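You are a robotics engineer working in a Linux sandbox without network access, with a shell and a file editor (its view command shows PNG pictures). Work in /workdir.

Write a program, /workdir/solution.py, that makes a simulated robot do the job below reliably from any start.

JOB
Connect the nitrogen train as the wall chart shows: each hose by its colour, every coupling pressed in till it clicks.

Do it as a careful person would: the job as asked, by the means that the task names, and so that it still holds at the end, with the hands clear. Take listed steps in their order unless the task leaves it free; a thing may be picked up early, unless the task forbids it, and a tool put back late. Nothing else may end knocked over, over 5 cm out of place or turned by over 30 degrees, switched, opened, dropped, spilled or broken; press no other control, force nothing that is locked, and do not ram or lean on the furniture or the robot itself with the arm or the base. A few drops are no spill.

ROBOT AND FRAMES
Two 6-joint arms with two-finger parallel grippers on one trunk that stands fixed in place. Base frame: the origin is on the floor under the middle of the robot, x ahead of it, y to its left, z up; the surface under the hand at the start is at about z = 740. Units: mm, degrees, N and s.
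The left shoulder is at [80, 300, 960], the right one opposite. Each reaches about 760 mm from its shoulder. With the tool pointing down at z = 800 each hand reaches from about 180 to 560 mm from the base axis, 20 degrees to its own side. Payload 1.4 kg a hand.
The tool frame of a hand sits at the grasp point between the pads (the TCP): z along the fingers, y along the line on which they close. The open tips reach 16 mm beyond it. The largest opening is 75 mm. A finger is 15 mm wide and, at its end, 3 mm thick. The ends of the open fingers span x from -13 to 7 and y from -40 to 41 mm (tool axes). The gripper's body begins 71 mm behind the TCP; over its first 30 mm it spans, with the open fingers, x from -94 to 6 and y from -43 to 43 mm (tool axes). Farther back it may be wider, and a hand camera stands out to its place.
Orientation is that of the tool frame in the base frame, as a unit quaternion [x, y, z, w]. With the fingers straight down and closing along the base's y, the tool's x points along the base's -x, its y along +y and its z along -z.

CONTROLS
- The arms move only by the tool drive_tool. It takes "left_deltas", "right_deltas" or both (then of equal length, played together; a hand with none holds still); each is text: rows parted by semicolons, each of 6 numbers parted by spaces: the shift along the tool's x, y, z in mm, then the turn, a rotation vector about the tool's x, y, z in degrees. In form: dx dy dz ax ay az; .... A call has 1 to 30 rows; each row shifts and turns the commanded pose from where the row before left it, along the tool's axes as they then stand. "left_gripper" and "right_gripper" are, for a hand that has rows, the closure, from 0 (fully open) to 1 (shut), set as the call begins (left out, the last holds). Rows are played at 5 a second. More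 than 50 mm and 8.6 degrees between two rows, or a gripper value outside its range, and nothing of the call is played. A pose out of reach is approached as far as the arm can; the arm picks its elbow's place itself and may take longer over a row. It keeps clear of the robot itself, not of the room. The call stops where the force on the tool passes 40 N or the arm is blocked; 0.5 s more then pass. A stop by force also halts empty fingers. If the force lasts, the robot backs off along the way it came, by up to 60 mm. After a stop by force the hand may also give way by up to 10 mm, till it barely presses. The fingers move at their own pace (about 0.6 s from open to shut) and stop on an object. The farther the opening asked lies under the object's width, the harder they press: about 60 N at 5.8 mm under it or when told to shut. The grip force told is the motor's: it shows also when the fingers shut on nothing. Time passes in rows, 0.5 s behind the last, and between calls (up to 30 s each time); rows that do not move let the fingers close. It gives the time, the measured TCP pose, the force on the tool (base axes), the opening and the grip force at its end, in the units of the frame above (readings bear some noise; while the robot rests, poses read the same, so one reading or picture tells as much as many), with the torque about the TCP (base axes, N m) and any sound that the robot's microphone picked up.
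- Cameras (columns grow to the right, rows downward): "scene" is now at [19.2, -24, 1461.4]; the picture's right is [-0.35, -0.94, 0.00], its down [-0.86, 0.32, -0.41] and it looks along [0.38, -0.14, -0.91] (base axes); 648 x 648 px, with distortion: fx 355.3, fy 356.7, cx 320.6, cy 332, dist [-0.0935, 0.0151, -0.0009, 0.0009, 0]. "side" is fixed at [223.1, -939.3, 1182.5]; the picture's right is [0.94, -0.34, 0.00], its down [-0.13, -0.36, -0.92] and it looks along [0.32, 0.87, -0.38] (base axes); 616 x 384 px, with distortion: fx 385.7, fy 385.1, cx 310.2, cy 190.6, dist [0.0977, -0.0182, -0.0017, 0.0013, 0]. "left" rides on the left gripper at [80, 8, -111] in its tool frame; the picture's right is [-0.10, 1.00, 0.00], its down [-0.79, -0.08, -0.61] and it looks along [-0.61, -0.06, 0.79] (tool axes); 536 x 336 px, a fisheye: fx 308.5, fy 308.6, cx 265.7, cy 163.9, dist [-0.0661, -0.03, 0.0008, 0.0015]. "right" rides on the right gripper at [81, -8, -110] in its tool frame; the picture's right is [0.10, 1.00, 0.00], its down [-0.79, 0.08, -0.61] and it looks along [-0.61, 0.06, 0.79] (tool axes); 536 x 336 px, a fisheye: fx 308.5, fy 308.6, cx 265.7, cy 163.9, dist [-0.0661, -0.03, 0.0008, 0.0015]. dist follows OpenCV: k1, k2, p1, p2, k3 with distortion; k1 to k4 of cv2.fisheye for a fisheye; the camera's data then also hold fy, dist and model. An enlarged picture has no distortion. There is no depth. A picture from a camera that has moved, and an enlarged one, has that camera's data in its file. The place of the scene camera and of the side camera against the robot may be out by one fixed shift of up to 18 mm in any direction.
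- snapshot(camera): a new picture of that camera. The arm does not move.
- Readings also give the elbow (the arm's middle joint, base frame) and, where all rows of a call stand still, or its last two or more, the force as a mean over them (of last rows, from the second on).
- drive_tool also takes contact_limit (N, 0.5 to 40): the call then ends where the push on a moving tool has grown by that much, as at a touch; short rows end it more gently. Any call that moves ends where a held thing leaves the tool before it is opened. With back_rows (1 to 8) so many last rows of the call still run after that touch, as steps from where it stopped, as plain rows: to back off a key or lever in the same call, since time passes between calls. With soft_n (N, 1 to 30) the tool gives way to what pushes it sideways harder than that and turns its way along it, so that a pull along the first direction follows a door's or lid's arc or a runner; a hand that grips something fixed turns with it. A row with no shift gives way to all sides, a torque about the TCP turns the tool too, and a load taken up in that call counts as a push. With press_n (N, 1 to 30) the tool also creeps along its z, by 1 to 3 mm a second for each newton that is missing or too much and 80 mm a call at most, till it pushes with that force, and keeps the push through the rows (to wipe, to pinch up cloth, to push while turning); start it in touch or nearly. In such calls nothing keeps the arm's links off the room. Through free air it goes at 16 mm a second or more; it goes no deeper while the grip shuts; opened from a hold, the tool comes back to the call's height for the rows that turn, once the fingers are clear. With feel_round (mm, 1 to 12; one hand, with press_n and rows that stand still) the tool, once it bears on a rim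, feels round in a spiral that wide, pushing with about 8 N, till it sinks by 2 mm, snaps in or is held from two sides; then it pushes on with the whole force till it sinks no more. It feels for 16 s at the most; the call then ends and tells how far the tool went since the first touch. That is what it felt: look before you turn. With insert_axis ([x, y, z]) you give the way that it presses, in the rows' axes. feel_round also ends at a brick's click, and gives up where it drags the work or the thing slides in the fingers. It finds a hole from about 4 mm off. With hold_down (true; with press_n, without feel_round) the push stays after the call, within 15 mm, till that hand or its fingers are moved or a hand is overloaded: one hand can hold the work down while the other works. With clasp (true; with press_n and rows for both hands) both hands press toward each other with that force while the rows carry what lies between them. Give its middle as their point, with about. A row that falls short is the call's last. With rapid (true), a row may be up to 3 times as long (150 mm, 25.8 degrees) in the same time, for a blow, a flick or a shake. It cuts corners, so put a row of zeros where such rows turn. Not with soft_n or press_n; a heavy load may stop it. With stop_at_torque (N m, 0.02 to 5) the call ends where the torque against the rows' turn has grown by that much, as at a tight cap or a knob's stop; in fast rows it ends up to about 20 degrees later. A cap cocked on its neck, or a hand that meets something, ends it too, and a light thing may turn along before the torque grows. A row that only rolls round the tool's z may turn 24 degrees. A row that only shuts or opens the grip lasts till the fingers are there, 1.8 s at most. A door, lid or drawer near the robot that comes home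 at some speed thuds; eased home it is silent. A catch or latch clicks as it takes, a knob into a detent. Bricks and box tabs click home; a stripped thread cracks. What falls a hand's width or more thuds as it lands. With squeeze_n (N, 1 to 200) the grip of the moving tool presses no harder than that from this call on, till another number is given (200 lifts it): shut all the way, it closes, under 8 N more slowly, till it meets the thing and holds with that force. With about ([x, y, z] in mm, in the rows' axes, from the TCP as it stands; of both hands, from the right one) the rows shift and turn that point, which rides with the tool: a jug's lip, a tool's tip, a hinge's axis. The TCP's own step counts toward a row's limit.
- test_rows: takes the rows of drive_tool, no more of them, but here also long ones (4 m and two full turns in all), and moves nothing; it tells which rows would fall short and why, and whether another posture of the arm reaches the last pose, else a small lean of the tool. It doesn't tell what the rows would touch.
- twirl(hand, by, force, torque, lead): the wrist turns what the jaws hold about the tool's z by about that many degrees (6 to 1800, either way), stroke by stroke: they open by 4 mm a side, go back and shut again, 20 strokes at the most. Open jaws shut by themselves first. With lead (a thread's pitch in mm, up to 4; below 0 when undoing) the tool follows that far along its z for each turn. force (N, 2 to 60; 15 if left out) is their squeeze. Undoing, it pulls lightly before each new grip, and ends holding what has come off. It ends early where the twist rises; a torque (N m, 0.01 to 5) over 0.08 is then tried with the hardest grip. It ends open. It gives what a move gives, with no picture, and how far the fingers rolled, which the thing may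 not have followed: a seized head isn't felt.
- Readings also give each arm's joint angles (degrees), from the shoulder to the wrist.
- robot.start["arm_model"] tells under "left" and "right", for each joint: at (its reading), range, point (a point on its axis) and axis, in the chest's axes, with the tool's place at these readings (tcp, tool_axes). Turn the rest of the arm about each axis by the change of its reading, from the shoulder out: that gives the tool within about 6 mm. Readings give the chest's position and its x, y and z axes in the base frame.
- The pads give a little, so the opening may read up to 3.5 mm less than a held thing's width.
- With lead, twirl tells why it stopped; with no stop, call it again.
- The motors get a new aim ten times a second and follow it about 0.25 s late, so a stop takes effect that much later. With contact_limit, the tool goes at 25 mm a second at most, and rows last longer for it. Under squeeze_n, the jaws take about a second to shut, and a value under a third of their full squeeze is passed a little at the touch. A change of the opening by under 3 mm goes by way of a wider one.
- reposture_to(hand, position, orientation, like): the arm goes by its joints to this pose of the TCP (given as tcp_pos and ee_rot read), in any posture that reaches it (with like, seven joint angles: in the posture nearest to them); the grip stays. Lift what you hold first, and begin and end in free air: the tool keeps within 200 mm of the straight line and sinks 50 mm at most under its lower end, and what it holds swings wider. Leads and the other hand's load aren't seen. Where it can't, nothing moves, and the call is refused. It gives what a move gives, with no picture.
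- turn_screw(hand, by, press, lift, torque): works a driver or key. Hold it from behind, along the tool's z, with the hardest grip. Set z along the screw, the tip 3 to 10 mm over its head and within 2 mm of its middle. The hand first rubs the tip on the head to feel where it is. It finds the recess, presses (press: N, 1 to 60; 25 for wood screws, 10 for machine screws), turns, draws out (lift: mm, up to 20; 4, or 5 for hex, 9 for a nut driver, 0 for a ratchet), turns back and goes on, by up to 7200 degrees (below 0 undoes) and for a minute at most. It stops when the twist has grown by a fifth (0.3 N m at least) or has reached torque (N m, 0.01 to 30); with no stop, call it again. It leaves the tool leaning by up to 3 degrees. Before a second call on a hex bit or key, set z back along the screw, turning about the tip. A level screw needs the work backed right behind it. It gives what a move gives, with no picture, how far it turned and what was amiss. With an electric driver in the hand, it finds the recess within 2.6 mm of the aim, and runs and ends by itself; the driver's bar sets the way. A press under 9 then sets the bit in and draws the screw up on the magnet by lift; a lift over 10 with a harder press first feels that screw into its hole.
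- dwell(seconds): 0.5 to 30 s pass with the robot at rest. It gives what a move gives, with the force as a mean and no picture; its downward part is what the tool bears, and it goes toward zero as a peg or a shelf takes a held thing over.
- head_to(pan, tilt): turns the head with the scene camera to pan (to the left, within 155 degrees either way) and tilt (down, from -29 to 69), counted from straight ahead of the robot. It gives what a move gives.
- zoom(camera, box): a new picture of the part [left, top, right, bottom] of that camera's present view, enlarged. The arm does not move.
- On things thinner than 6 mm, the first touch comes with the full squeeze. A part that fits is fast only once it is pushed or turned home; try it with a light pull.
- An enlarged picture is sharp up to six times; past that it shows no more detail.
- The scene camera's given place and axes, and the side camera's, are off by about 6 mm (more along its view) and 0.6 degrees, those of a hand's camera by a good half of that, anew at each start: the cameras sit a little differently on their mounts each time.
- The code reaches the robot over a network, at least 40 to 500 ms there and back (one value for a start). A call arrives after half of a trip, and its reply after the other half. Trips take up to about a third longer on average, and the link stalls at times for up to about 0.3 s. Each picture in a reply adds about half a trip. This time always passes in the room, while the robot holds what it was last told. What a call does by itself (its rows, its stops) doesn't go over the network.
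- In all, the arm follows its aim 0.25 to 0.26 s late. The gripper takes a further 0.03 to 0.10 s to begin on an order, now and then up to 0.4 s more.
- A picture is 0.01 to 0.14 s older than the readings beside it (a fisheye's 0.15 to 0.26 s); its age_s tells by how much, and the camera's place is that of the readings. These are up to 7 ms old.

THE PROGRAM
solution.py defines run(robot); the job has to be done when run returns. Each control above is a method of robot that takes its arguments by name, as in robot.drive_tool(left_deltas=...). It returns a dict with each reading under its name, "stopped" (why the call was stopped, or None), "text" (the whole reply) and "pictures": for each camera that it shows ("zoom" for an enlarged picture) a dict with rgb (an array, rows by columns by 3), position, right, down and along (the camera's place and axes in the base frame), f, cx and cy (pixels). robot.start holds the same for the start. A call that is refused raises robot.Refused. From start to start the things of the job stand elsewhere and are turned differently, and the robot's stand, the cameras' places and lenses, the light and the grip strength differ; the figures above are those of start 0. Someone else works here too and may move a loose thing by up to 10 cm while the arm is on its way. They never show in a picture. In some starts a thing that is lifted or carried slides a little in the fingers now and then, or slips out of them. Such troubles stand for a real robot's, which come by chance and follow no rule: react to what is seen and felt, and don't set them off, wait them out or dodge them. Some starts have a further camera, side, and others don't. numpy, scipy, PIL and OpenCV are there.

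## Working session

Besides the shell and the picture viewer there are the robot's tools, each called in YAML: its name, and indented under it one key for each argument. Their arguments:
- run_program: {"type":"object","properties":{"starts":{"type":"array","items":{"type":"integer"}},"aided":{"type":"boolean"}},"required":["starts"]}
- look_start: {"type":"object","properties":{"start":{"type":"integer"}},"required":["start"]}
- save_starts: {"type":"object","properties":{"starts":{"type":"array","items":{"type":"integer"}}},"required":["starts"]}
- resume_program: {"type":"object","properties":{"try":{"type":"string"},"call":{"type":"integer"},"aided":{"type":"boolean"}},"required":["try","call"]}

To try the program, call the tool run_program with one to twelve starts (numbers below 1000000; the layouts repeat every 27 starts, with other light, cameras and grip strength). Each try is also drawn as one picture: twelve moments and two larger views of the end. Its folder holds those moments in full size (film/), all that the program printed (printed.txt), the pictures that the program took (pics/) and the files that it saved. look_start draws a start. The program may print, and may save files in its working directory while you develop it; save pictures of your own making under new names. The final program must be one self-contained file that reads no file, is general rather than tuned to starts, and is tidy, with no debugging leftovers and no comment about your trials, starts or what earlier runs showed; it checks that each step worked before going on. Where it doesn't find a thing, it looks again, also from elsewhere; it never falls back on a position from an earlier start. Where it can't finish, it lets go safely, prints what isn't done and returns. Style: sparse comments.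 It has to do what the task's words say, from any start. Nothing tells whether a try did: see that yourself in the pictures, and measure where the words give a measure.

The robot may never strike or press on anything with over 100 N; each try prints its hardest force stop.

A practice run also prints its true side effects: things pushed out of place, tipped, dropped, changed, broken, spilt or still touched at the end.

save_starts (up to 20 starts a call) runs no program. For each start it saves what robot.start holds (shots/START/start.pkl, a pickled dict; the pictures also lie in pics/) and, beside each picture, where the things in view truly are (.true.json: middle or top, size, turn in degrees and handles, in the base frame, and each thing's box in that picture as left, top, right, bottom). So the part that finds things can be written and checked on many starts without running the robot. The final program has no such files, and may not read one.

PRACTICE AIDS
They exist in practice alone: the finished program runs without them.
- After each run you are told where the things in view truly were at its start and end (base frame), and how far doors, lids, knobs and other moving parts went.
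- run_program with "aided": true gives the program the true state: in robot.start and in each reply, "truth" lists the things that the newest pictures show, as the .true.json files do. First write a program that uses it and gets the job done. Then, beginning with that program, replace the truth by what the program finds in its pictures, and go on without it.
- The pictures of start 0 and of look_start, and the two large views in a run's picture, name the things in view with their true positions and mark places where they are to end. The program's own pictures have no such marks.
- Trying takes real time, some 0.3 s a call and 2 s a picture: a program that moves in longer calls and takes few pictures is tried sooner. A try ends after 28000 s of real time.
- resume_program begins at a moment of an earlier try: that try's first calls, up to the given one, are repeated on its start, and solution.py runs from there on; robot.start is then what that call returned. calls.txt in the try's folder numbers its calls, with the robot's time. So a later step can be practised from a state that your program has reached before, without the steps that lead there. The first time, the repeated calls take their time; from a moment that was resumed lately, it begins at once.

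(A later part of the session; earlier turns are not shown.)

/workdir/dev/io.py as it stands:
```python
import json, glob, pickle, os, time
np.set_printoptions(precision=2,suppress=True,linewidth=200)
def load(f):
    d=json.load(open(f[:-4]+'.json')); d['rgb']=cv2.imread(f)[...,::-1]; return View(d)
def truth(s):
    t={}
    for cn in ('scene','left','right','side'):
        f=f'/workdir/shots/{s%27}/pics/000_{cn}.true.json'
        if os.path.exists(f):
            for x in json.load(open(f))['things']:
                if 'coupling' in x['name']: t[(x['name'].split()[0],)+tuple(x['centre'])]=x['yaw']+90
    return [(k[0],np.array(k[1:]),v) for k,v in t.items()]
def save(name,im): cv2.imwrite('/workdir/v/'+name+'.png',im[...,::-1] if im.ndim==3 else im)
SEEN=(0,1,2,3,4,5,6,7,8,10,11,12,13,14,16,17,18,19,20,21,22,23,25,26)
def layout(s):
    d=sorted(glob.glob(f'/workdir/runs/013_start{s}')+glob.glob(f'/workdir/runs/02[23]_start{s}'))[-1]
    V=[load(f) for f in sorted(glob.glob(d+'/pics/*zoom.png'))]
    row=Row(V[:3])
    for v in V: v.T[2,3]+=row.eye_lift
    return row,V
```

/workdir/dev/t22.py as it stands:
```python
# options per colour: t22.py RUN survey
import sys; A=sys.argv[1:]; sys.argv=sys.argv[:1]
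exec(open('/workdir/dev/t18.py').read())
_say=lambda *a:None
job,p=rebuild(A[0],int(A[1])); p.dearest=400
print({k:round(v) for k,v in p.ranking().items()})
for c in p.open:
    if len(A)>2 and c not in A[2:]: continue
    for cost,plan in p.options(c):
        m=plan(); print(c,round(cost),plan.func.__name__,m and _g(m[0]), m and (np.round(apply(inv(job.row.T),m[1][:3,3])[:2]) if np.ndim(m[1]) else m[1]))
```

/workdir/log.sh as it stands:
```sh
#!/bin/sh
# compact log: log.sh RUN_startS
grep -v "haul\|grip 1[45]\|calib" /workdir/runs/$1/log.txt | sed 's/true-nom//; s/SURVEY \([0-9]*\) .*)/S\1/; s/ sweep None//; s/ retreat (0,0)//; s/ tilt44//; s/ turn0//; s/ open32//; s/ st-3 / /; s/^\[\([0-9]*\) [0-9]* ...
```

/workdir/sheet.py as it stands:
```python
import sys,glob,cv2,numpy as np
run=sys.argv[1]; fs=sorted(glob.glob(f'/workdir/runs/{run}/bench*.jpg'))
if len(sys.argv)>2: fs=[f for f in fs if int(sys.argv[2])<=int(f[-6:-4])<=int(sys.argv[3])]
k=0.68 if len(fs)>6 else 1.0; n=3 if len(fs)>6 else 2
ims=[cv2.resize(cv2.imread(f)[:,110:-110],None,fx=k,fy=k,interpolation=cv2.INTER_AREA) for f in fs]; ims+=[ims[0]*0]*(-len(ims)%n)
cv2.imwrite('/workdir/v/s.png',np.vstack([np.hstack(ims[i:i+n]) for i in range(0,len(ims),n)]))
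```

View /workdir/v/a.png

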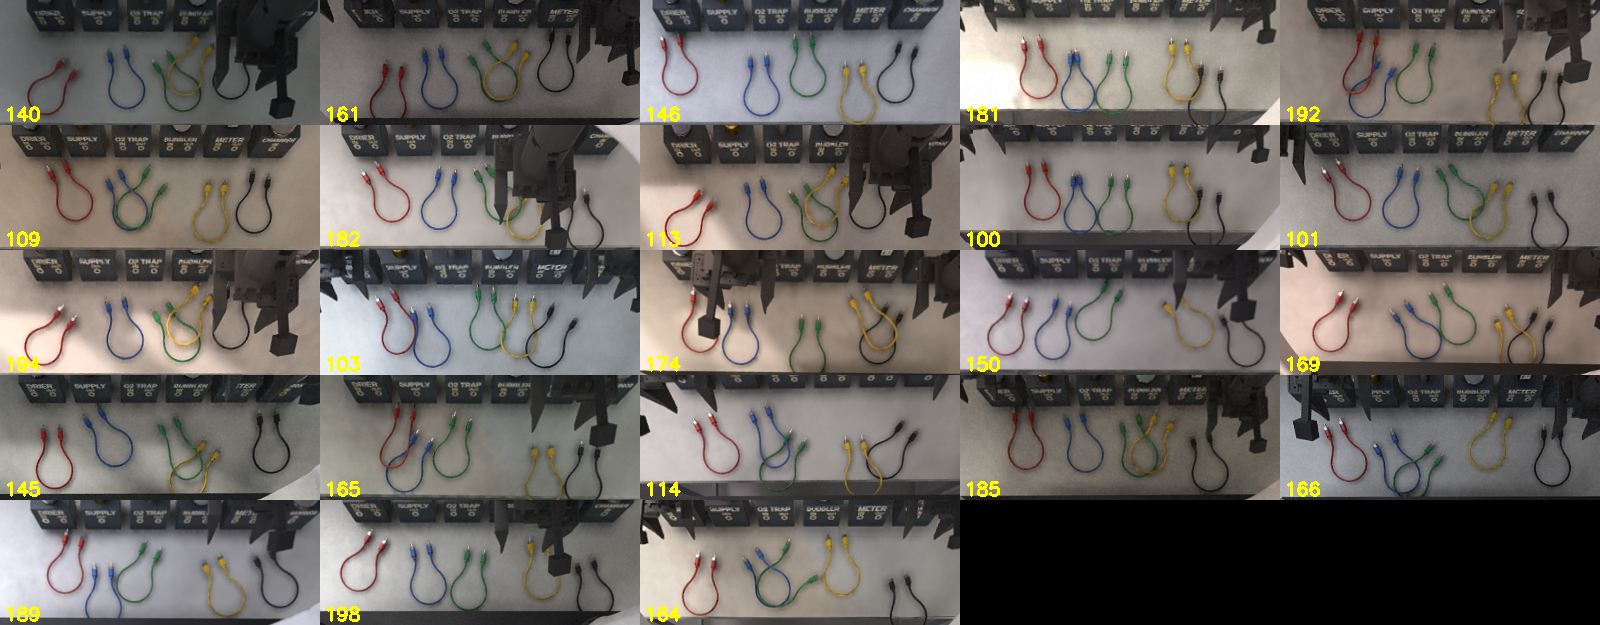

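run_program:
  starts: [140,161,181,194,109,174,189,166,105,123,106,150]
  aided: true

```text
start 140: the program ran to its end; ended at 754 s after 460 calls; force stops 0; side effects: none; picture: runs/036_start140/film.png
truly, at the start (base frame, mm): blue hose middle [391.0, 27.0, 743.0]; blue coupling middle [483.0, 76.0, 747.0], turned -76.0 degrees; blue coupling middle [495.0, 27.0, 747.0], turned -76.0 degrees; red hose middle [370.0, 266.0, 743.0]; red coupling middle [465.0, 222.0, 747.0], turned -129.0 degrees; red coupling middle [433.0, 183.0, 747.0], turned -129.0 degrees; yellow hose middle [430.0, -153.0, 749.0]; yellow coupling middle [534.0, -183.0, 747.0], turned -125.0 degrees; yellow coupling middle [505.0, -224.0, 747.0], turned -125.0 degrees; green hose middle [381.0, -140.0, 743.0]; green coupling middle [454.0, -65.0, 747.0], turned -58.0 degrees; green coupling middle [481.0, -107.0, 747.0], turned -58.0 degrees; black hose middle [420.0, -291.0, 743.0]; black coupling middle [524.0, -278.0, 747.0], turned -97.0 degrees; black coupling middle [518.0, -327.0, 747.0], turned -97.0 degrees
truly, at the end (base frame, mm): blue hose middle [457.0, 158.0, 766.0]; blue coupling middle [548.0, 263.0, 782.0], turned -88.0 degrees; blue coupling middle [548.0, 102.0, 782.0], turned -90.0 degrees; red hose middle [456.0, 111.0, 767.0]; red coupling middle [547.0, 211.0, 782.0], turned -88.0 degrees; red coupling middle [548.0, -6.0, 782.0], turned -92.0 degrees; yellow hose middle [455.0, -172.0, 767.0]; yellow coupling middle [547.0, -59.0, 782.0], turned -88.0 degrees; yellow coupling middle [548.0, -276.0, 782.0], turned -91.0 degrees; green hose middle [459.0, -254.0, 771.0]; green coupling middle [547.0, -142.0, 782.0], turned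 -88.0 degrees; green coupling middle [548.0, -328.0, 782.0], turned -90.0 degrees; black hose middle [461.0, -308.0, 769.0]; black coupling middle [547.0, -194.0, 782.0], turned -88.0 degrees; black coupling middle [548.0, -437.0, 782.0], turned -93.0 degrees
clicked 10 setbacks {'blue': 0.5, 'green': 0.5} steps 12 real 1874

start 161: the program ran to its end; ended at 713 s after 493 calls; force stops 0; side effects: none; picture: runs/036_start161/film.png
truly, at the start (base frame, mm): blue hose middle [280.0, 99.0, 743.0]; blue coupling middle [376.0, 141.0, 747.0], turned -80.0 degrees; blue coupling middle [384.0, 92.0, 747.0], turned -80.0 degrees; red hose middle [233.0, 253.0, 743.0]; red coupling middle [337.0, 260.0, 747.0], turned -100.0 degrees; red coupling middle [329.0, 210.0, 747.0], turned -100.0 degrees; yellow hose middle [305.0, -93.0, 747.0]; yellow coupling middle [406.0, -129.0, 748.0], turned -122.0 degrees; yellow coupling middle [376.0, -163.0, 747.0], turned -119.0 degrees; green hose middle [301.0, -80.0, 743.0]; green coupling middle [363.0, 0.0, 747.0], turned -55.0 degrees; green coupling middle [408.0, -43.0, 747.0], turned -58.0 degrees; black hose middle [331.0, -253.0, 743.0]; black coupling middle [435.0, -240.0, 747.0], turned -97.0 degrees; black coupling middle [429.0, -289.0, 747.0], turned -96.0 degrees
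truly, at the end (base frame, mm): blue hose middle [350.0, 233.0, 764.0]; blue coupling middle [448.0, 313.0, 782.0], turned -89.0 degrees; blue coupling middle [448.0, 153.0, 782.0], turned -91.0 degrees; red hose middle [356.0, 153.0, 769.0]; red coupling middle [448.0, 261.0, 782.0], turned -89.0 degrees; red coupling middle [448.0, 44.0, 781.0], turned -92.0 degrees; yellow hose middle [357.0, -118.0, 763.0]; yellow coupling middle [448.0, -9.0, 782.0], turned -87.0 degrees; yellow coupling middle [448.0, -226.0, 782.0], turned -92.0 degrees; green hose middle [354.0, -183.0, 764.0]; green coupling middle [448.0, -92.0, 782.0], turned -88.0 degrees; green coupling middle [448.0, -278.0, 782.0], turned -91.0 degrees; black hose middle [364.0, -269.0, 758.0]; black coupling middle [448.0, -144.0, 782.0], turned -87.0 degrees; black coupling middle [448.0, -387.0, 782.0], turned -92.0 degrees
clicked 10 setbacks {'red': 0.5, 'green': 1.5} steps 15 real 1934

start 181: the program ran to its end; ended at 737 s after 486 calls; force stops 0; side effects: none; picture: runs/036_start181/film.png
truly, at the start (base frame, mm): blue hose middle [289.0, 78.0, 743.0]; blue coupling middle [386.0, 98.0, 747.0], turned -90.0 degrees; blue coupling middle [391.0, 78.0, 747.0], turned -79.0 degrees; red hose middle [328.0, 196.0, 743.0]; red coupling middle [425.0, 237.0, 747.0], turned -83.0 degrees; red coupling middle [432.0, 188.0, 747.0], turned -78.0 degrees; yellow hose middle [320.0, -238.0, 746.0]; yellow coupling middle [422.0, -205.0, 747.0], turned -85.0 degrees; yellow coupling middle [420.0, -251.0, 747.0], turned -83.0 degrees; green hose middle [281.0, -31.0, 743.0]; green coupling middle [386.0, -18.0, 747.0], turned -97.0 degrees; green coupling middle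 [380.0, -68.0, 747.0], turned -97.0 degrees; black hose middle [241.0, -311.0, 743.0]; black coupling middle [349.0, -290.0, 754.0], turned -92.0 degrees; black coupling middle [336.0, -350.0, 747.0], turned -95.0 degrees
truly, at the end (base frame, mm): blue hose middle [408.0, 208.0, 766.0]; blue coupling middle [498.0, 313.0, 782.0], turned -88.0 degrees; blue coupling middle [498.0, 152.0, 782.0], turned -90.0 degrees; red hose middle [406.0, 161.0, 766.0]; red coupling middle [498.0, 261.0, 782.0], turned -88.0 degrees; red coupling middle [498.0, 45.0, 782.0], turned -93.0 degrees; yellow hose middle [407.0, -119.0, 766.0]; yellow coupling middle [498.0, -9.0, 782.0], turned -88.0 degrees; yellow coupling middle [498.0, -226.0, 782.0], turned -91.0 degrees; green hose middle [404.0, -185.0, 762.0]; green coupling middle [498.0, -92.0, 782.0], turned -89.0 degrees; green coupling middle [498.0, -278.0, 782.0], turned -91.0 degrees; black hose middle [412.0, -265.0, 771.0]; black coupling middle [498.0, -144.0, 782.0], turned -90.0 degrees; black coupling middle [498.0, -387.0, 782.0], turned -91.0 degrees
clicked 10 setbacks {'black': 1.5, 'yellow': 0.5, 'blue': 1.5} steps 15 real 1973

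start 194: the program ran to its end; ended at 541 s after 396 calls; force stops 0; side effects: none; picture: runs/036_start194/film.png
truly, at the start (base frame, mm): blue hose middle [391.0, 27.0, 743.0]; blue coupling middle [483.0, 76.0, 747.0], turned -76.0 degrees; blue coupling middle [495.0, 27.0, 747.0], turned -76.0 degrees; red hose middle [370.0, 266.0, 743.0]; red coupling middle [465.0, 222.0, 747.0], turned -129.0 degrees; red coupling middle [433.0, 183.0, 747.0], turned -129.0 degrees; yellow hose middle [430.0, -153.0, 749.0]; yellow coupling middle [534.0, -183.0, 747.0], turned -125.0 degrees; yellow coupling middle [505.0, -224.0, 747.0], turned -125.0 degrees; green hose middle [381.0, -140.0, 743.0]; green coupling middle [454.0, -65.0, 747.0], turned -58.0 degrees; green coupling middle [481.0, -107.0, 747.0], turned -58.0 degrees; black hose middle [420.0, -291.0, 743.0]; black coupling middle [524.0, -278.0, 747.0], turned -97.0 degrees; black coupling middle [518.0, -327.0, 747.0], turned -97.0 degrees
truly, at the end (base frame, mm): blue hose middle [458.0, 158.0, 766.0]; blue coupling middle [547.0, 263.0, 781.0], turned -88.0 degrees; blue coupling middle [548.0, 102.0, 782.0], turned -90.0 degrees; red hose middle [457.0, 112.0, 767.0]; red coupling middle [548.0, 211.0, 782.0], turned -88.0 degrees; red coupling middle [548.0, -6.0, 782.0], turned -92.0 degrees; yellow hose middle [456.0, -173.0, 766.0]; yellow coupling middle [547.0, -59.0, 782.0], turned -88.0 degrees; yellow coupling middle [548.0, -276.0, 782.0], turned -91.0 degrees; green hose middle [460.0, -254.0, 771.0]; green coupling middle [548.0, -142.0, 782.0], turned -88.0 degrees; green coupling middle [548.0, -328.0, 782.0], turned -90.0 degrees; black hose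 middle [462.0, -307.0, 768.0]; black coupling middle [547.0, -194.0, 782.0], turned -88.0 degrees; black coupling middle [548.0, -436.0, 782.0], turned -93.0 degrees
clicked 10 setbacks {'blue': 0.5, 'green': 0.5} steps 12 real 1471

start 109: the program ran to its end; ended at 560 s after 376 calls; force stops 0; side effects: none; picture: runs/036_start109/film.png
truly, at the start (base frame, mm): blue hose middle [350.0, 27.0, 745.0]; blue coupling middle [427.0, 89.0, 747.0], turned -67.0 degrees; blue coupling middle [457.0, 52.0, 748.0], turned -66.0 degrees; red hose middle [377.0, 196.0, 743.0]; red coupling middle [457.0, 264.0, 747.0], turned -64.0 degrees; red coupling middle [479.0, 220.0, 747.0], turned -63.0 degrees; yellow hose middle [317.0, -224.0, 743.0]; yellow coupling middle [419.0, -212.0, 747.0], turned -98.0 degrees; yellow coupling middle [418.0, -262.0, 747.0], turned -99.0 degrees; green hose middle [354.0, 9.0, 745.0]; green coupling middle [463.0, -26.0, 747.0], turned -117.0 degrees; green coupling middle [412.0, -75.0, 747.0], turned -129.0 degrees; black hose middle [343.0, -354.0, 743.0]; black coupling middle [452.0, -347.0, 747.0], turned -98.0 degrees; black coupling middle [436.0, -394.0, 747.0], turned -99.0 degrees
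truly, at the end (base frame, mm): blue hose middle [400.0, 233.0, 763.0]; blue coupling middle [498.0, 313.0, 782.0], turned -90.0 degrees; blue coupling middle [498.0, 153.0, 781.0], turned -91.0 degrees; red hose middle [406.0, 153.0, 768.0]; red coupling middle [498.0, 261.0, 782.0], turned -88.0 degrees; red coupling middle [498.0, 44.0, 782.0], turned -92.0 degrees; yellow hose middle [406.0, -117.0, 765.0]; yellow coupling middle [498.0, -9.0, 782.0], turned -88.0 degrees; yellow coupling middle [498.0, -226.0, 782.0], turned -92.0 degrees; green hose middle [404.0, -180.0, 764.0]; green coupling middle [498.0, -92.0, 782.0], turned -90.0 degrees; green coupling middle [498.0, -278.0, 781.0], turned -91.0 degrees; black hose middle [411.0, -266.0, 770.0]; black coupling middle [498.0, -144.0, 782.0], turned -87.0 degrees; black coupling middle [498.0, -387.0, 782.0], turned -91.0 degrees
clicked 10 setbacks {'blue': 0.5, 'red': 0.5, 'green': 0.5} steps 13 real 1406

start 174: the program ran to its end; ended at 495 s after 370 calls; force stops 0; side effects: none; picture: runs/036_start174/film.png
truly, at the start (base frame, mm): blue hose middle [272.0, 204.0, 743.0]; blue coupling middle [372.0, 233.0, 747.0], turned -88.0 degrees; blue coupling middle [374.0, 183.0, 747.0], turned -88.0 degrees; red hose middle [307.0, 325.0, 743.0]; red coupling middle [410.0, 343.0, 747.0], turned -94.0 degrees; red coupling middle [407.0, 293.0, 747.0], turned -94.0 degrees; yellow hose middle [322.0, -207.0, 752.0]; yellow coupling middle [400.0, -133.0, 747.0], turned -59.0 degrees; yellow coupling middle [426.0, -176.0, 747.0], turned -59.0 degrees; green hose middle [231.0, 1.0, 743.0]; green coupling middle [334.0, 20.0, 747.0], turned -93.0 degrees; green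 coupling middle [331.0, -30.0, 747.0], turned -93.0 degrees; black hose middle [276.0, -214.0, 743.0]; black coupling middle [380.0, -233.0, 747.0], turned -114.0 degrees; black coupling middle [359.0, -278.0, 747.0], turned -114.0 degrees
truly, at the end (base frame, mm): blue hose middle [350.0, 279.0, 764.0]; blue coupling middle [447.0, 363.0, 781.0], turned -89.0 degrees; blue coupling middle [448.0, 203.0, 782.0], turned -90.0 degrees; red hose middle [356.0, 202.0, 764.0]; red coupling middle [447.0, 311.0, 782.0], turned -88.0 degrees; red coupling middle [448.0, 94.0, 782.0], turned -92.0 degrees; yellow hose middle [354.0, -68.0, 765.0]; yellow coupling middle [448.0, 41.0, 782.0], turned -88.0 degrees; yellow coupling middle [448.0, -176.0, 781.0], turned -92.0 degrees; green hose middle [359.0, -157.0, 774.0]; green coupling middle [448.0, -42.0, 782.0], turned -88.0 degrees; green coupling middle [448.0, -228.0, 782.0], turned -90.0 degrees; black hose middle [361.0, -209.0, 772.0]; black coupling middle [448.0, -94.0, 782.0], turned -88.0 degrees; black coupling middle [448.0, -337.0, 782.0], turned -92.0 degrees
clicked 10 setbacks {'green': 1.0} steps 12 real 1322

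start 189: the program ran to its end; ended at 610 s after 376 calls; force stops 0; side effects: none; picture: runs/036_start189/film.png
truly, at the start (base frame, mm): blue hose middle [230.0, 51.0, 743.0]; blue coupling middle [332.0, 77.0, 747.0], turned -90.0 degrees; blue coupling middle [332.0, 27.0, 747.0], turned -89.0 degrees; red hose middle [329.0, 166.0, 743.0]; red coupling middle [434.0, 165.0, 747.0], turned -105.0 degrees; red coupling middle [421.0, 116.0, 747.0], turned -105.0 degrees; yellow hose middle [261.0, -318.0, 743.0]; yellow coupling middle [346.0, -256.0, 747.0], turned -68.0 degrees; yellow coupling middle [364.0, -303.0, 747.0], turned -68.0 degrees; green hose middle [301.0, -46.0, 743.0]; green coupling middle [404.0, -68.0, 747.0], turned -116.0 degrees; green coupling middle [381.0, -113.0, 747.0], turned -116.0 degrees; black hose middle [287.0, -476.0, 743.0]; black coupling middle [366.0, -407.0, 747.0], turned -63.0 degrees; black coupling middle [389.0, -452.0, 747.0], turned -62.0 degrees
truly, at the end (base frame, mm): blue hose middle [358.0, 109.0, 766.0]; blue coupling middle [448.0, 213.0, 782.0], turned -88.0 degrees; blue coupling middle [448.0, 52.0, 782.0], turned -90.0 degrees; red hose middle [356.0, 63.0, 767.0]; red coupling middle [448.0, 161.0, 782.0], turned -88.0 degrees; red coupling middle [448.0, -55.0, 782.0], turned -93.0 degrees; yellow hose middle [357.0, -219.0, 767.0]; yellow coupling middle [448.0, -109.0, 782.0], turned -88.0 degrees; yellow coupling middle [448.0, -326.0, 782.0], turned -91.0 degrees; green hose middle [353.0, -284.0, 763.0]; green coupling middle [448.0, -192.0, 782.0], turned -89.0 degrees; green coupling middle [448.0, -378.0, 782.0], turned -91.0 degrees; black hose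 middle [361.0, -366.0, 771.0]; black coupling middle [448.0, -244.0, 781.0], turned -88.0 degrees; black coupling middle [448.0, -487.0, 782.0], turned -91.0 degrees; funnel middle [-60.0, 690.0, 962.0], turned -160.0 degrees
clicked 10 setbacks {'blue': 1.0} steps 12 real 1447

start 166: the program ran to its end; ended at 569 s after 406 calls; force stops 0; side effects: none; picture: runs/036_start166/film.png
truly, at the start (base frame, mm): blue hose middle [260.0, 145.0, 745.0]; blue coupling middle [333.0, 218.0, 747.0], turned -61.0 degrees; blue coupling middle [370.0, 166.0, 747.0], turned -69.0 degrees; red hose middle [298.0, 308.0, 743.0]; red coupling middle [384.0, 368.0, 747.0], turned -69.0 degrees; red coupling middle [402.0, 321.0, 747.0], turned -69.0 degrees; yellow hose middle [333.0, -121.0, 743.0]; yellow coupling middle [437.0, -139.0, 747.0], turned -114.0 degrees; yellow coupling middle [417.0, -185.0, 747.0], turned -114.0 degrees; green hose middle [241.0, 110.0, 745.0]; green coupling middle [334.0, 57.0, 748.0], turned -131.0 degrees; green coupling middle [300.0, 29.0, 747.0], turned -129.0 degrees; black hose middle [282.0, -317.0, 743.0]; black coupling middle [383.0, -289.0, 747.0], turned -89.0 degrees; black coupling middle [384.0, -339.0, 747.0], turned -89.0 degrees
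truly, at the end (base frame, mm): blue hose middle [352.0, 272.0, 759.0]; blue coupling middle [448.0, 363.0, 782.0], turned -90.0 degrees; blue coupling middle [448.0, 203.0, 782.0], turned -91.0 degrees; red hose middle [356.0, 203.0, 767.0]; red coupling middle [448.0, 311.0, 782.0], turned -89.0 degrees; red coupling middle [448.0, 94.0, 781.0], turned -92.0 degrees; yellow hose middle [357.0, -68.0, 766.0]; yellow coupling middle [448.0, 41.0, 782.0], turned -88.0 degrees; yellow coupling middle [448.0, -176.0, 782.0], turned -91.0 degrees; green hose middle [353.0, -137.0, 764.0]; green coupling middle [448.0, -42.0, 781.0], turned -89.0 degrees; green coupling middle [448.0, -228.0, 782.0], turned -91.0 degrees; black hose middle [362.0, -218.0, 768.0]; black coupling middle [448.0, -94.0, 782.0], turned -87.0 degrees; black coupling middle [448.0, -337.0, 782.0], turned -92.0 degrees
clicked 10 setbacks {'green': 1.0, 'yellow': 0.5, 'red': 1.5} steps 15 real 1455

start 105: the program ran to its end; ended at 565 s after 374 calls; force stops 0; side effects: none; picture: runs/036_start105/film.png
truly, at the start (base frame, mm): blue hose middle [269.0, 55.0, 743.0]; blue coupling middle [364.0, 100.0, 747.0], turned -78.0 degrees; blue coupling middle [374.0, 51.0, 747.0], turned -78.0 degrees; red hose middle [286.0, 197.0, 743.0]; red coupling middle [390.0, 203.0, 747.0], turned -101.0 degrees; red coupling middle [381.0, 154.0, 747.0], turned -101.0 degrees; yellow hose middle [305.0, -283.0, 746.0]; yellow coupling middle [413.0, -240.0, 747.0], turned -79.0 degrees; yellow coupling middle [399.0, -299.0, 747.0], turned -81.0 degrees; green hose middle [308.0, -141.0, 743.0]; green coupling middle [381.0, -65.0, 747.0], turned -58.0 degrees; green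 coupling middle [408.0, -107.0, 747.0], turned -57.0 degrees; black hose middle [261.0, -376.0, 744.0]; black coupling middle [352.0, -336.0, 748.0], turned -84.0 degrees; black coupling middle [372.0, -388.0, 747.0], turned -83.0 degrees
truly, at the end (base frame, mm): blue hose middle [350.0, 183.0, 765.0]; blue coupling middle [448.0, 263.0, 782.0], turned -89.0 degrees; blue coupling middle [448.0, 103.0, 782.0], turned -91.0 degrees; red hose middle [356.0, 104.0, 769.0]; red coupling middle [448.0, 211.0, 782.0], turned -89.0 degrees; red coupling middle [448.0, -6.0, 781.0], turned -92.0 degrees; yellow hose middle [357.0, -168.0, 766.0]; yellow coupling middle [448.0, -59.0, 782.0], turned -88.0 degrees; yellow coupling middle [448.0, -276.0, 782.0], turned -91.0 degrees; green hose middle [352.0, -236.0, 764.0]; green coupling middle [447.0, -142.0, 782.0], turned -88.0 degrees; green coupling middle [448.0, -328.0, 782.0], turned -91.0 degrees; black hose middle [362.0, -316.0, 768.0]; black coupling middle [448.0, -194.0, 781.0], turned -88.0 degrees; black coupling middle [448.0, -437.0, 782.0], turned -91.0 degrees; funnel middle [-60.0, 740.0, 962.0], turned -160.0 degrees
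clicked 10 setbacks {'black': 0.5, 'yellow': 0.5} steps 12 real 1537

start 123: the program ran to its end; ended at 527 s after 364 calls; force stops 0; side effects: none; picture: runs/036_start123/film.png
truly, at the start (base frame, mm): blue hose middle [329.0, 125.0, 743.0]; blue coupling middle [438.0, 115.0, 747.0], turned -106.0 degrees; blue coupling middle [414.0, 75.0, 747.0], turned -105.0 degrees; red hose middle [340.0, 265.0, 743.0]; red coupling middle [441.0, 254.0, 747.0], turned -111.0 degrees; red coupling middle [429.0, 205.0, 747.0], turned -111.0 degrees; yellow hose middle [361.0, -300.0, 743.0]; yellow coupling middle [423.0, -216.0, 747.0], turned -50.0 degrees; yellow coupling middle [455.0, -254.0, 747.0], turned -50.0 degrees; green hose middle [385.0, -1.0, 743.0]; green coupling middle [484.0, -33.0, 747.0], turned -122.0 degrees; green coupling middle [458.0, -75.0, 747.0], turned -122.0 degrees; black hose middle [306.0, -454.0, 743.0]; black coupling middle [385.0, -384.0, 747.0], turned -62.0 degrees; black coupling middle [408.0, -429.0, 747.0], turned -62.0 degrees
truly, at the end (base frame, mm): blue hose middle [408.0, 158.0, 766.0]; blue coupling middle [498.0, 263.0, 782.0], turned -88.0 degrees; blue coupling middle [498.0, 102.0, 782.0], turned -89.0 degrees; red hose middle [407.0, 112.0, 767.0]; red coupling middle [498.0, 211.0, 782.0], turned -88.0 degrees; red coupling middle [498.0, -6.0, 782.0], turned -92.0 degrees; yellow hose middle [407.0, -168.0, 766.0]; yellow coupling middle [498.0, -59.0, 781.0], turned -88.0 degrees; yellow coupling middle [498.0, -276.0, 782.0], turned -92.0 degrees; green hose middle [403.0, -235.0, 762.0]; green coupling middle [498.0, -142.0, 782.0], turned -88.0 degrees; green coupling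 middle [498.0, -328.0, 782.0], turned -91.0 degrees; black hose middle [411.0, -317.0, 771.0]; black coupling middle [498.0, -194.0, 781.0], turned -88.0 degrees; black coupling middle [498.0, -437.0, 782.0], turned -91.0 degrees
clicked 10 setbacks {'blue': 1.5} steps 12 real 1316

start 106: the program ran to its end; ended at 697 s after 444 calls; force stops 0; side effects: none; picture: runs/036_start106/film.png
truly, at the start (base frame, mm): blue hose middle [373.0, 80.0, 747.0]; blue coupling middle [480.0, 61.0, 748.0], turned -112.0 degrees; blue coupling middle [455.0, 28.0, 747.0], turned -106.0 degrees; red hose middle [368.0, 124.0, 743.0]; red coupling middle [446.0, 195.0, 747.0], turned -61.0 degrees; red coupling middle [470.0, 151.0, 747.0], turned -61.0 degrees; yellow hose middle [326.0, -212.0, 743.0]; yellow coupling middle [400.0, -187.0, 747.0], turned -52.0 degrees; yellow coupling middle [431.0, -227.0, 747.0], turned -52.0 degrees; green hose middle [369.0, -90.0, 743.0]; green coupling middle [449.0, -22.0, 747.0], turned -64.0 degrees; green coupling middle [471.0, -67.0, 747.0], turned -64.0 degrees; black hose middle [274.0, -286.0, 743.0]; black coupling middle [378.0, -281.0, 747.0], turned -102.0 degrees; black coupling middle [368.0, -330.0, 747.0], turned -102.0 degrees
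truly, at the end (base frame, mm): blue hose middle [400.0, 233.0, 764.0]; blue coupling middle [498.0, 313.0, 782.0], turned -89.0 degrees; blue coupling middle [497.0, 153.0, 781.0], turned -91.0 degrees; red hose middle [406.0, 154.0, 768.0]; red coupling middle [498.0, 261.0, 782.0], turned -89.0 degrees; red coupling middle [498.0, 44.0, 781.0], turned -92.0 degrees; yellow hose middle [411.0, -105.0, 762.0]; yellow coupling middle [498.0, -9.0, 782.0], turned -88.0 degrees; yellow coupling middle [498.0, -226.0, 781.0], turned -91.0 degrees; green hose middle [405.0, -177.0, 760.0]; green coupling middle [498.0, -92.0, 782.0], turned -89.0 degrees; green coupling middle [498.0, -278.0, 781.0], turned -91.0 degrees; black hose middle [412.0, -263.0, 774.0]; black coupling middle [498.0, -144.0, 782.0], turned -88.0 degrees; black coupling middle [498.0, -387.0, 782.0], turned -92.0 degrees; funnel middle [-10.0, 790.0, 962.0], turned -160.0 degrees
clicked 10 setbacks {'red': 0.5, 'green': 3.0} steps 16 real 1803

start 150: the program ran to its end; ended at 474 s after 332 calls; force stops 0; side effects: none; picture: runs/036_start150/film.png
truly, at the start (base frame, mm): blue hose middle [329.0, 125.0, 743.0]; blue coupling middle [438.0, 115.0, 747.0], turned -106.0 degrees; blue coupling middle [414.0, 75.0, 747.0], turned -105.0 degrees; red hose middle [340.0, 265.0, 743.0]; red coupling middle [441.0, 254.0, 747.0], turned -111.0 degrees; red coupling middle [429.0, 205.0, 747.0], turned -111.0 degrees; yellow hose middle [361.0, -300.0, 743.0]; yellow coupling middle [423.0, -216.0, 747.0], turned -50.0 degrees; yellow coupling middle [455.0, -254.0, 747.0], turned -50.0 degrees; green hose middle [385.0, -1.0, 743.0]; green coupling middle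 [484.0, -33.0, 747.0], turned -122.0 degrees; green coupling middle [458.0, -75.0, 747.0], turned -122.0 degrees; black hose middle [306.0, -454.0, 743.0]; black coupling middle [385.0, -384.0, 747.0], turned -62.0 degrees; black coupling middle [408.0, -429.0, 747.0], turned -62.0 degrees
truly, at the end (base frame, mm): blue hose middle [408.0, 157.0, 764.0]; blue coupling middle [498.0, 263.0, 782.0], turned -89.0 degrees; blue coupling middle [498.0, 103.0, 781.0], turned -90.0 degrees; red hose middle [408.0, 112.0, 768.0]; red coupling middle [498.0, 211.0, 782.0], turned -89.0 degrees; red coupling middle [498.0, -6.0, 782.0], turned -92.0 degrees; yellow hose middle [407.0, -169.0, 766.0]; yellow coupling middle [498.0, -59.0, 781.0], turned -88.0 degrees; yellow coupling middle [498.0, -276.0, 782.0], turned -91.0 degrees; green hose middle [403.0, -235.0, 763.0]; green coupling middle [498.0, -142.0, 782.0], turned -88.0 degrees; green coupling middle [498.0, -328.0, 782.0], turned -91.0 degrees; black hose middle [411.0, -315.0, 770.0]; black coupling middle [498.0, -194.0, 782.0], turned -88.0 degrees; black coupling middle [498.0, -437.0, 782.0], turned -92.0 degrees
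clicked 10 setbacks {'green': 0.5} steps 11 real 1282
```

```bash
cd /workdir; for r in 140 161 181 194 109 174 189 166 105 123 106 150; do echo "== $r probes $(grep -c probe runs/036_start$r/log.txt) calib $(grep calib runs/036_start$r/log.txt | cut -d' ' -f4-6 | tr '\n' ' ')"; ./log.sh 036_start$r 230 | grep -B1 -E "trying again|drawing back|looking again|MISSING|PRESS|[0-9]\|0\.[0-6]" | grep -v "^--" | sed 's/ [0-9]:1[0-9]\.[05] / /g;s/ [0-9]:1[0-9]\.[05] / /g' | cut -c1-130; done; grep -h -o " [0-9]:[0-9.]*|0\.[0-9]*" runs/03*/log.txt | sort | uniq -c | sort -k2 -t'|' | head -20; grep -h SURVEY runs/03*/log.txt | grep -o " [0-9]:[0-9.]*" | cut -d: -f2 | sort -n | uniq -c | tr '\n' ' '
```

```text
== 140 probes 22 calib left True 8 right True 8 
== 161 probes 21 calib left True 8 right True 8 
438    grip 0.0 miss [4.3 1.  1.7]  [ 8.  23.3  0.4] yaw 20 pitch -1
the fingers missed the green coupling; trying again
== 181 probes 20 calib left True 8 right True 8 
327   ! None stopped in row 1 (right hand): the held thing left the tool; the commanded pose is now the measured one []
the right arm: stopped in row 1 (right hand): the held thing left the tool; the commanded pose is now the measured one; trying aga
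410    settle 5 [ 5.  -3.8  3.6] load [ 0.3  0.9  0.6  5.5 -2.1 -0.2]
the fingers did not get down beside the blue coupling; trying again
== 194 probes 14 calib left True 8 right True 8 
== 109 probes 11 calib left True 8 right True 8 
== 174 probes 13 calib left True 8 right True 8 
== 189 probes 14 calib left True 8 right True 8 
== 166 probes 10 calib left True 8 right True 8 
342    grip 0.0 miss [3.7 1.8 1.5]  [ -5.  -12.   -2.4] yaw -7 pitch -2
the fingers missed the red coupling; trying again
== 105 probes 13 calib left True 8 right True 8 
== 123 probes 12 calib left True 8 right True 8 
299   ! None stopped in row 1 (left hand): the held thing left the tool; the commanded pose is now the measured one []
the left arm: stopped in row 1 (left hand): the held thing left the tool; the commanded pose is now the measured one; trying again
== 106 probes 10 calib left True 8 right True 8 
355    grip 0.0 miss [2.3 0.8 1.9]  [-22.3  33.2  47.9] yaw 21 pitch -51
the fingers missed the green coupling; trying again
378    grip 0.0 miss [4.3 0.5 3.2]  [11.  19.8  0. ] yaw -7 pitch 1
the fingers missed the green coupling; trying again
== 150 probes 10 calib left True 8 right True 8 
     28 10.0      50 10.5      86 11.0     380 11.5     833 12.0     294 12.5      17 13.0       7 13.5       1 14.0       2 14.5       5 15.0 
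```

```bash
cd /workdir && ./log.sh 036_start106 140 | sed 's/ [0-9]:1[0-9]\.[05]//g' | tail -32; python3 sheet.py 036_start106 9 17
```

```text
246    probe 9 -0.3,0.4 -> 0.1,0.8 3N:3.6 12N:7.7 21N:15.0 pull 0.3  [ 3.9 -0.5  1.2] yaw 0 pitch 0 SNAP
252 S9 
252 PLUG right black(105,-568,47) cost-6 6 True route 4
270    probe 6 -0.2,0.5 -> -3.1,-0.5 3N:4.1 12N:9.8 21N:13.2 pull 0.6  [ 1.8 -0.   0.9] yaw -0 pitch -1 SNAP
276 S10 
276 LAY right green(44,-357,27) cost-2 route 4
292 S11 
292 PLUG right green(66,-313,27) st-6 cost27 sweep (-16,0) retreat (-40,0) 5 False route 6
326    probe 5 -0.8,0.3 -> -2.2,-0.7 3N:3.2 12N:10.2 21N:13.0 pull 0.2  [1.7 0.2 1. ] yaw 1 pitch -3 SNAP
332 S12 
332 LAY right green(48,-462,-29) st-26 turn-20 open22 cost51 sweep (-42,-24) retreat (-90,-24) route 4
335    seen 0.40 [ -3.8 -11.4   8. ]
339 S13 
339 LAY right green(48,-461,-27) st-26 turn-20 open22 cost51 sweep (-42,-24) retreat (-87,-24) route 4
355    grip 0.0 miss [2.3 0.8 1.9]  [-22.3  33.2  47.9] yaw 21 pitch -51
the fingers missed the green coupling; trying again
362 S14 
362 LAY right green(40,-436,4) st-45 open22 cost51 sweep (-0,-24) retreat (-0,-24) route 4
377    settle 5 [4.3 0.5 3.2] load [ 0.7  0.3  0.6  3.9 -3.2  0.3]
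378    grip 0.0 miss [4.3 0.5 3.2]  [11.  19.8  0. ] yaw -7 pitch 1
the fingers missed the green coupling; trying again
385 S15 
385 LAY right green(29,-411,-1) st-45 open22 cost18 sweep (-0,0) route 4
388    seen 0.96 [-5.   0.8  0. ]
394    grip 4.8 miss [ 0.4 -0.  -0.4]  [-1.4  0.9  0.3] yaw -1 pitch -0
403 S16 
403 PLUG right green(66,-459,-33) cost1 sweep (0,0) 8 True route 6
406    seen 0.61 [-2.4  0.8 -1.5]
438    probe 8 -1.1,0.1 -> -1.1,2.4 3N:5.4 12N:12.3 21N:16.3 pull 1.6  [ 0.7  1.  -3.3] yaw 0 pitch -7 SNAP
444 SURVEY 17  
Done: every coupling has clicked into the port that the chart names.
444 clicked 10 setbacks {'red': 0.5, 'green': 3.0} steps 16 real 1803
```

View /workdir/v/s.png

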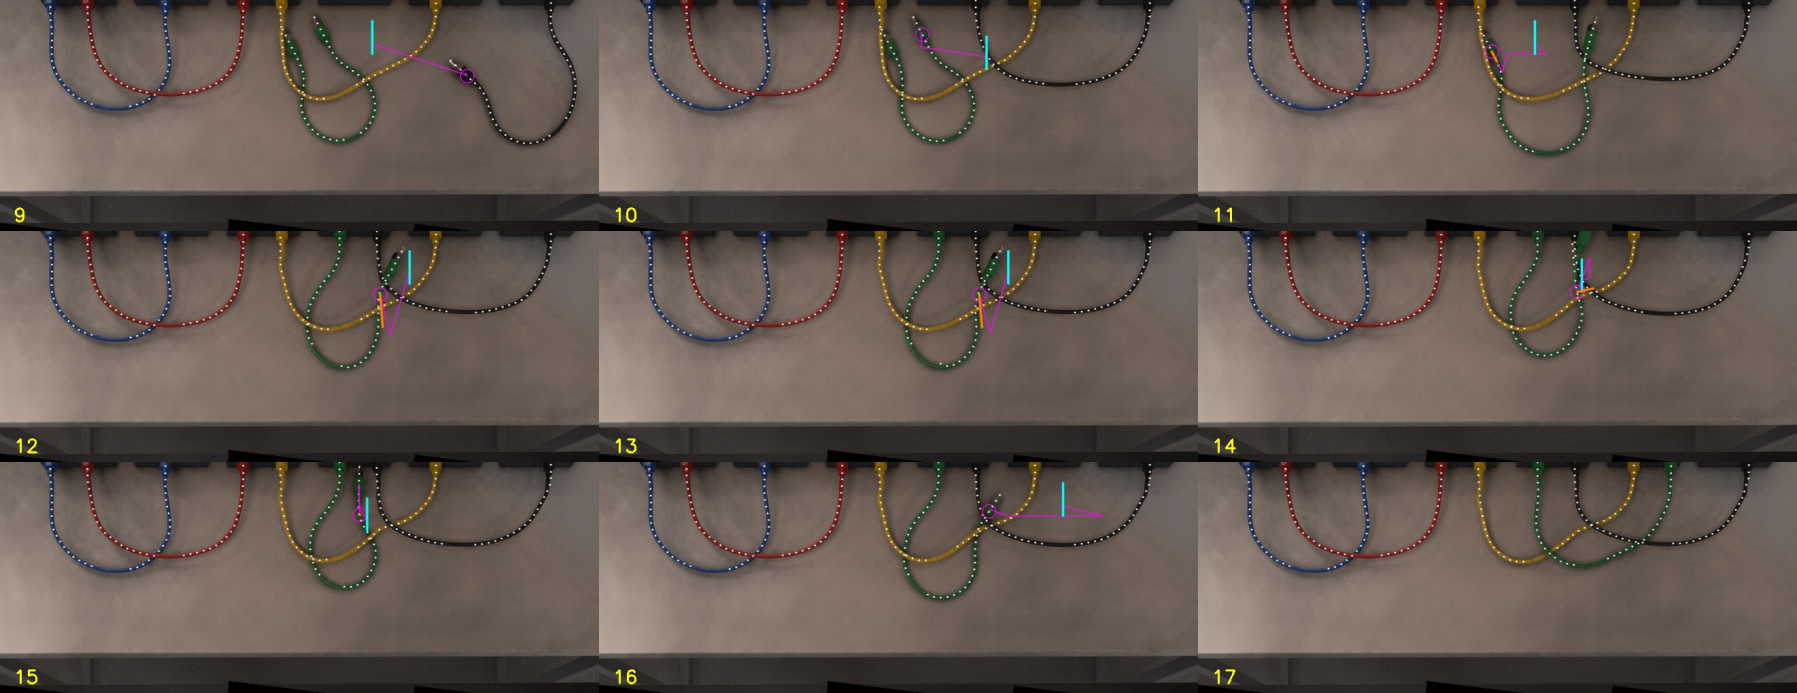

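```bash
cd /workdir && python3 dev/t22.py 036_start106 8 | cut -c1-150; python3 dev/t18.py 036_start106 1 5 6 7 8 036_start161 7 8 9 10 11 12 13 2>&1 | grep -v SURVEY | sed 's/ sweep None retreat (0,0)//' | cut -c1-200
```

```text
{'green': 98, 'black': 80}
green 146 for_plugging right green(66,-313,27) st-6 tilt44 turn0 open32 cost24 sweep (-8,0) retreat (-31,0) 5
green 51 for_shifting right green(44,-357,27) st-3 tilt44 turn0 open32 cost-2 sweep None retreat (0,0) [ -55. -465.]
green 96 for_drawing right green(66,-313,27) st-70 tilt15 turn0 open22 cost40 sweep (8,0) retreat (0,0) [-120. -305.]
green 79 for_plugging right green(44,-357,27) st-3 tilt44 turn0 open32 cost-2 sweep None retreat (0,0) 8
green 114 for_shifting right green(44,-357,27) st-3 tilt44 turn0 open32 cost-2 sweep None retreat (0,0) [ -55. -381.]
green 149 for_drawing right green(44,-357,27) st-70 tilt44 turn0 open22 cost24 sweep None retreat (0,0) [ -75. -403.]
black 5 for_plugging right black(137,-568,-11) st-3 tilt44 turn0 open32 cost-6 sweep None retreat (0,0) 6
black 40 for_shifting right black(137,-568,-11) st-3 tilt44 turn0 open32 cost-6 sweep None retreat (0,0) [-115. -556.]
black 75 for_drawing None None
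black 2 for_plugging right black(147,-616,-11) st-3 tilt44 turn0 open32 cost-7 sweep None retreat (0,0) 9
black 37 for_shifting right black(147,-616,-11) st-3 tilt44 turn0 open32 cost-7 sweep None retreat (0,0) [-115. -616.]
black 72 for_drawing None None
036_start106 1 right yellow(84,-519,37) st-3 tilt44 turn0 open32 cost-5 7 4 {'red': 335, 'yel': 125, 'gre': 129, 'blu': 125, 'bla': 196} [7, 42, 77, 6, 41, 76] t0.1
036_start106 5 left red(47,-83,-25) st-3 tilt44 turn0 open32 cost-4 1 4 {'red': 124, 'gre': 142, 'bla': 124} [11, 46, 81, 5, 40, 75] t0.0
036_start106 6 left red(55,-127,-27) st-45 tilt44 turn0 open22 cost13 SPOT 4 {'red': 120, 'gre': 138, 'bla': 120} [0, 35, 70] t0.2
036_start106 7 left red(50,-117,-23) st-6 tilt44 turn0 open32 cost4 sweep (0,-0) retreat (-24,0) 3 6 {'red': 116, 'gre': 134, 'bla': 116} [0, 35, 70] t0.0
036_start106 8 right black(147,-616,-11) st-3 tilt44 turn0 open32 cost-7 9 4 {'gre': 98, 'bla': 80} [5, 40, 75, 2, 37, 72] t0.0
036_start161 7 right yellow(56,-404,-28) st-3 tilt44 turn0 open32 cost-2 sweep None retreat (-2,0) 7 4 {'red': 160, 'yel': 160, 'gre': 196} [0, 35, 70] t0.0
036_start161 8 left red(107,-31,-8) st-3 tilt44 turn0 open32 cost-5 1 4 {'red': 155, 'gre': 155} [2, 37, 72, 77, 112, 147] t0.0
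036_start161 9 left red(77,-123,-34) st-3 tilt44 turn0 open32 cost15 sweep (-8,0) retreat (-31,0) 3 6 {'red': 142, 'gre': 142} [0, 35, 70] t0.0
036_start161 10 right green(57,-333,32) st-3 tilt44 turn0 open32 cost-1 8 6 {'gre': 119} [229, 134, 179, 81, 116, 151] t0.0
036_start161 11 right green(36,-472,8) st-26 tilt44 turn0 open22 cost6 SPOT 4 {'gre': 15} [0, 35, 70] t0.2
036_start161 12 right green(58,-431,38) st-26 tilt44 turn0 open22 cost36 sweep (-28,-16) retreat (-28,-16) SPOT 4 {'gre': 39} [0, 35, 70] t0.2
036_start161 13 right green(59,-431,38) st-26 tilt44 turn0 open22 cost33 sweep (-21,-12) retreat (-35,-12) SPOT 4 {'gre': 37} [0, 35, 70] t0.2
```

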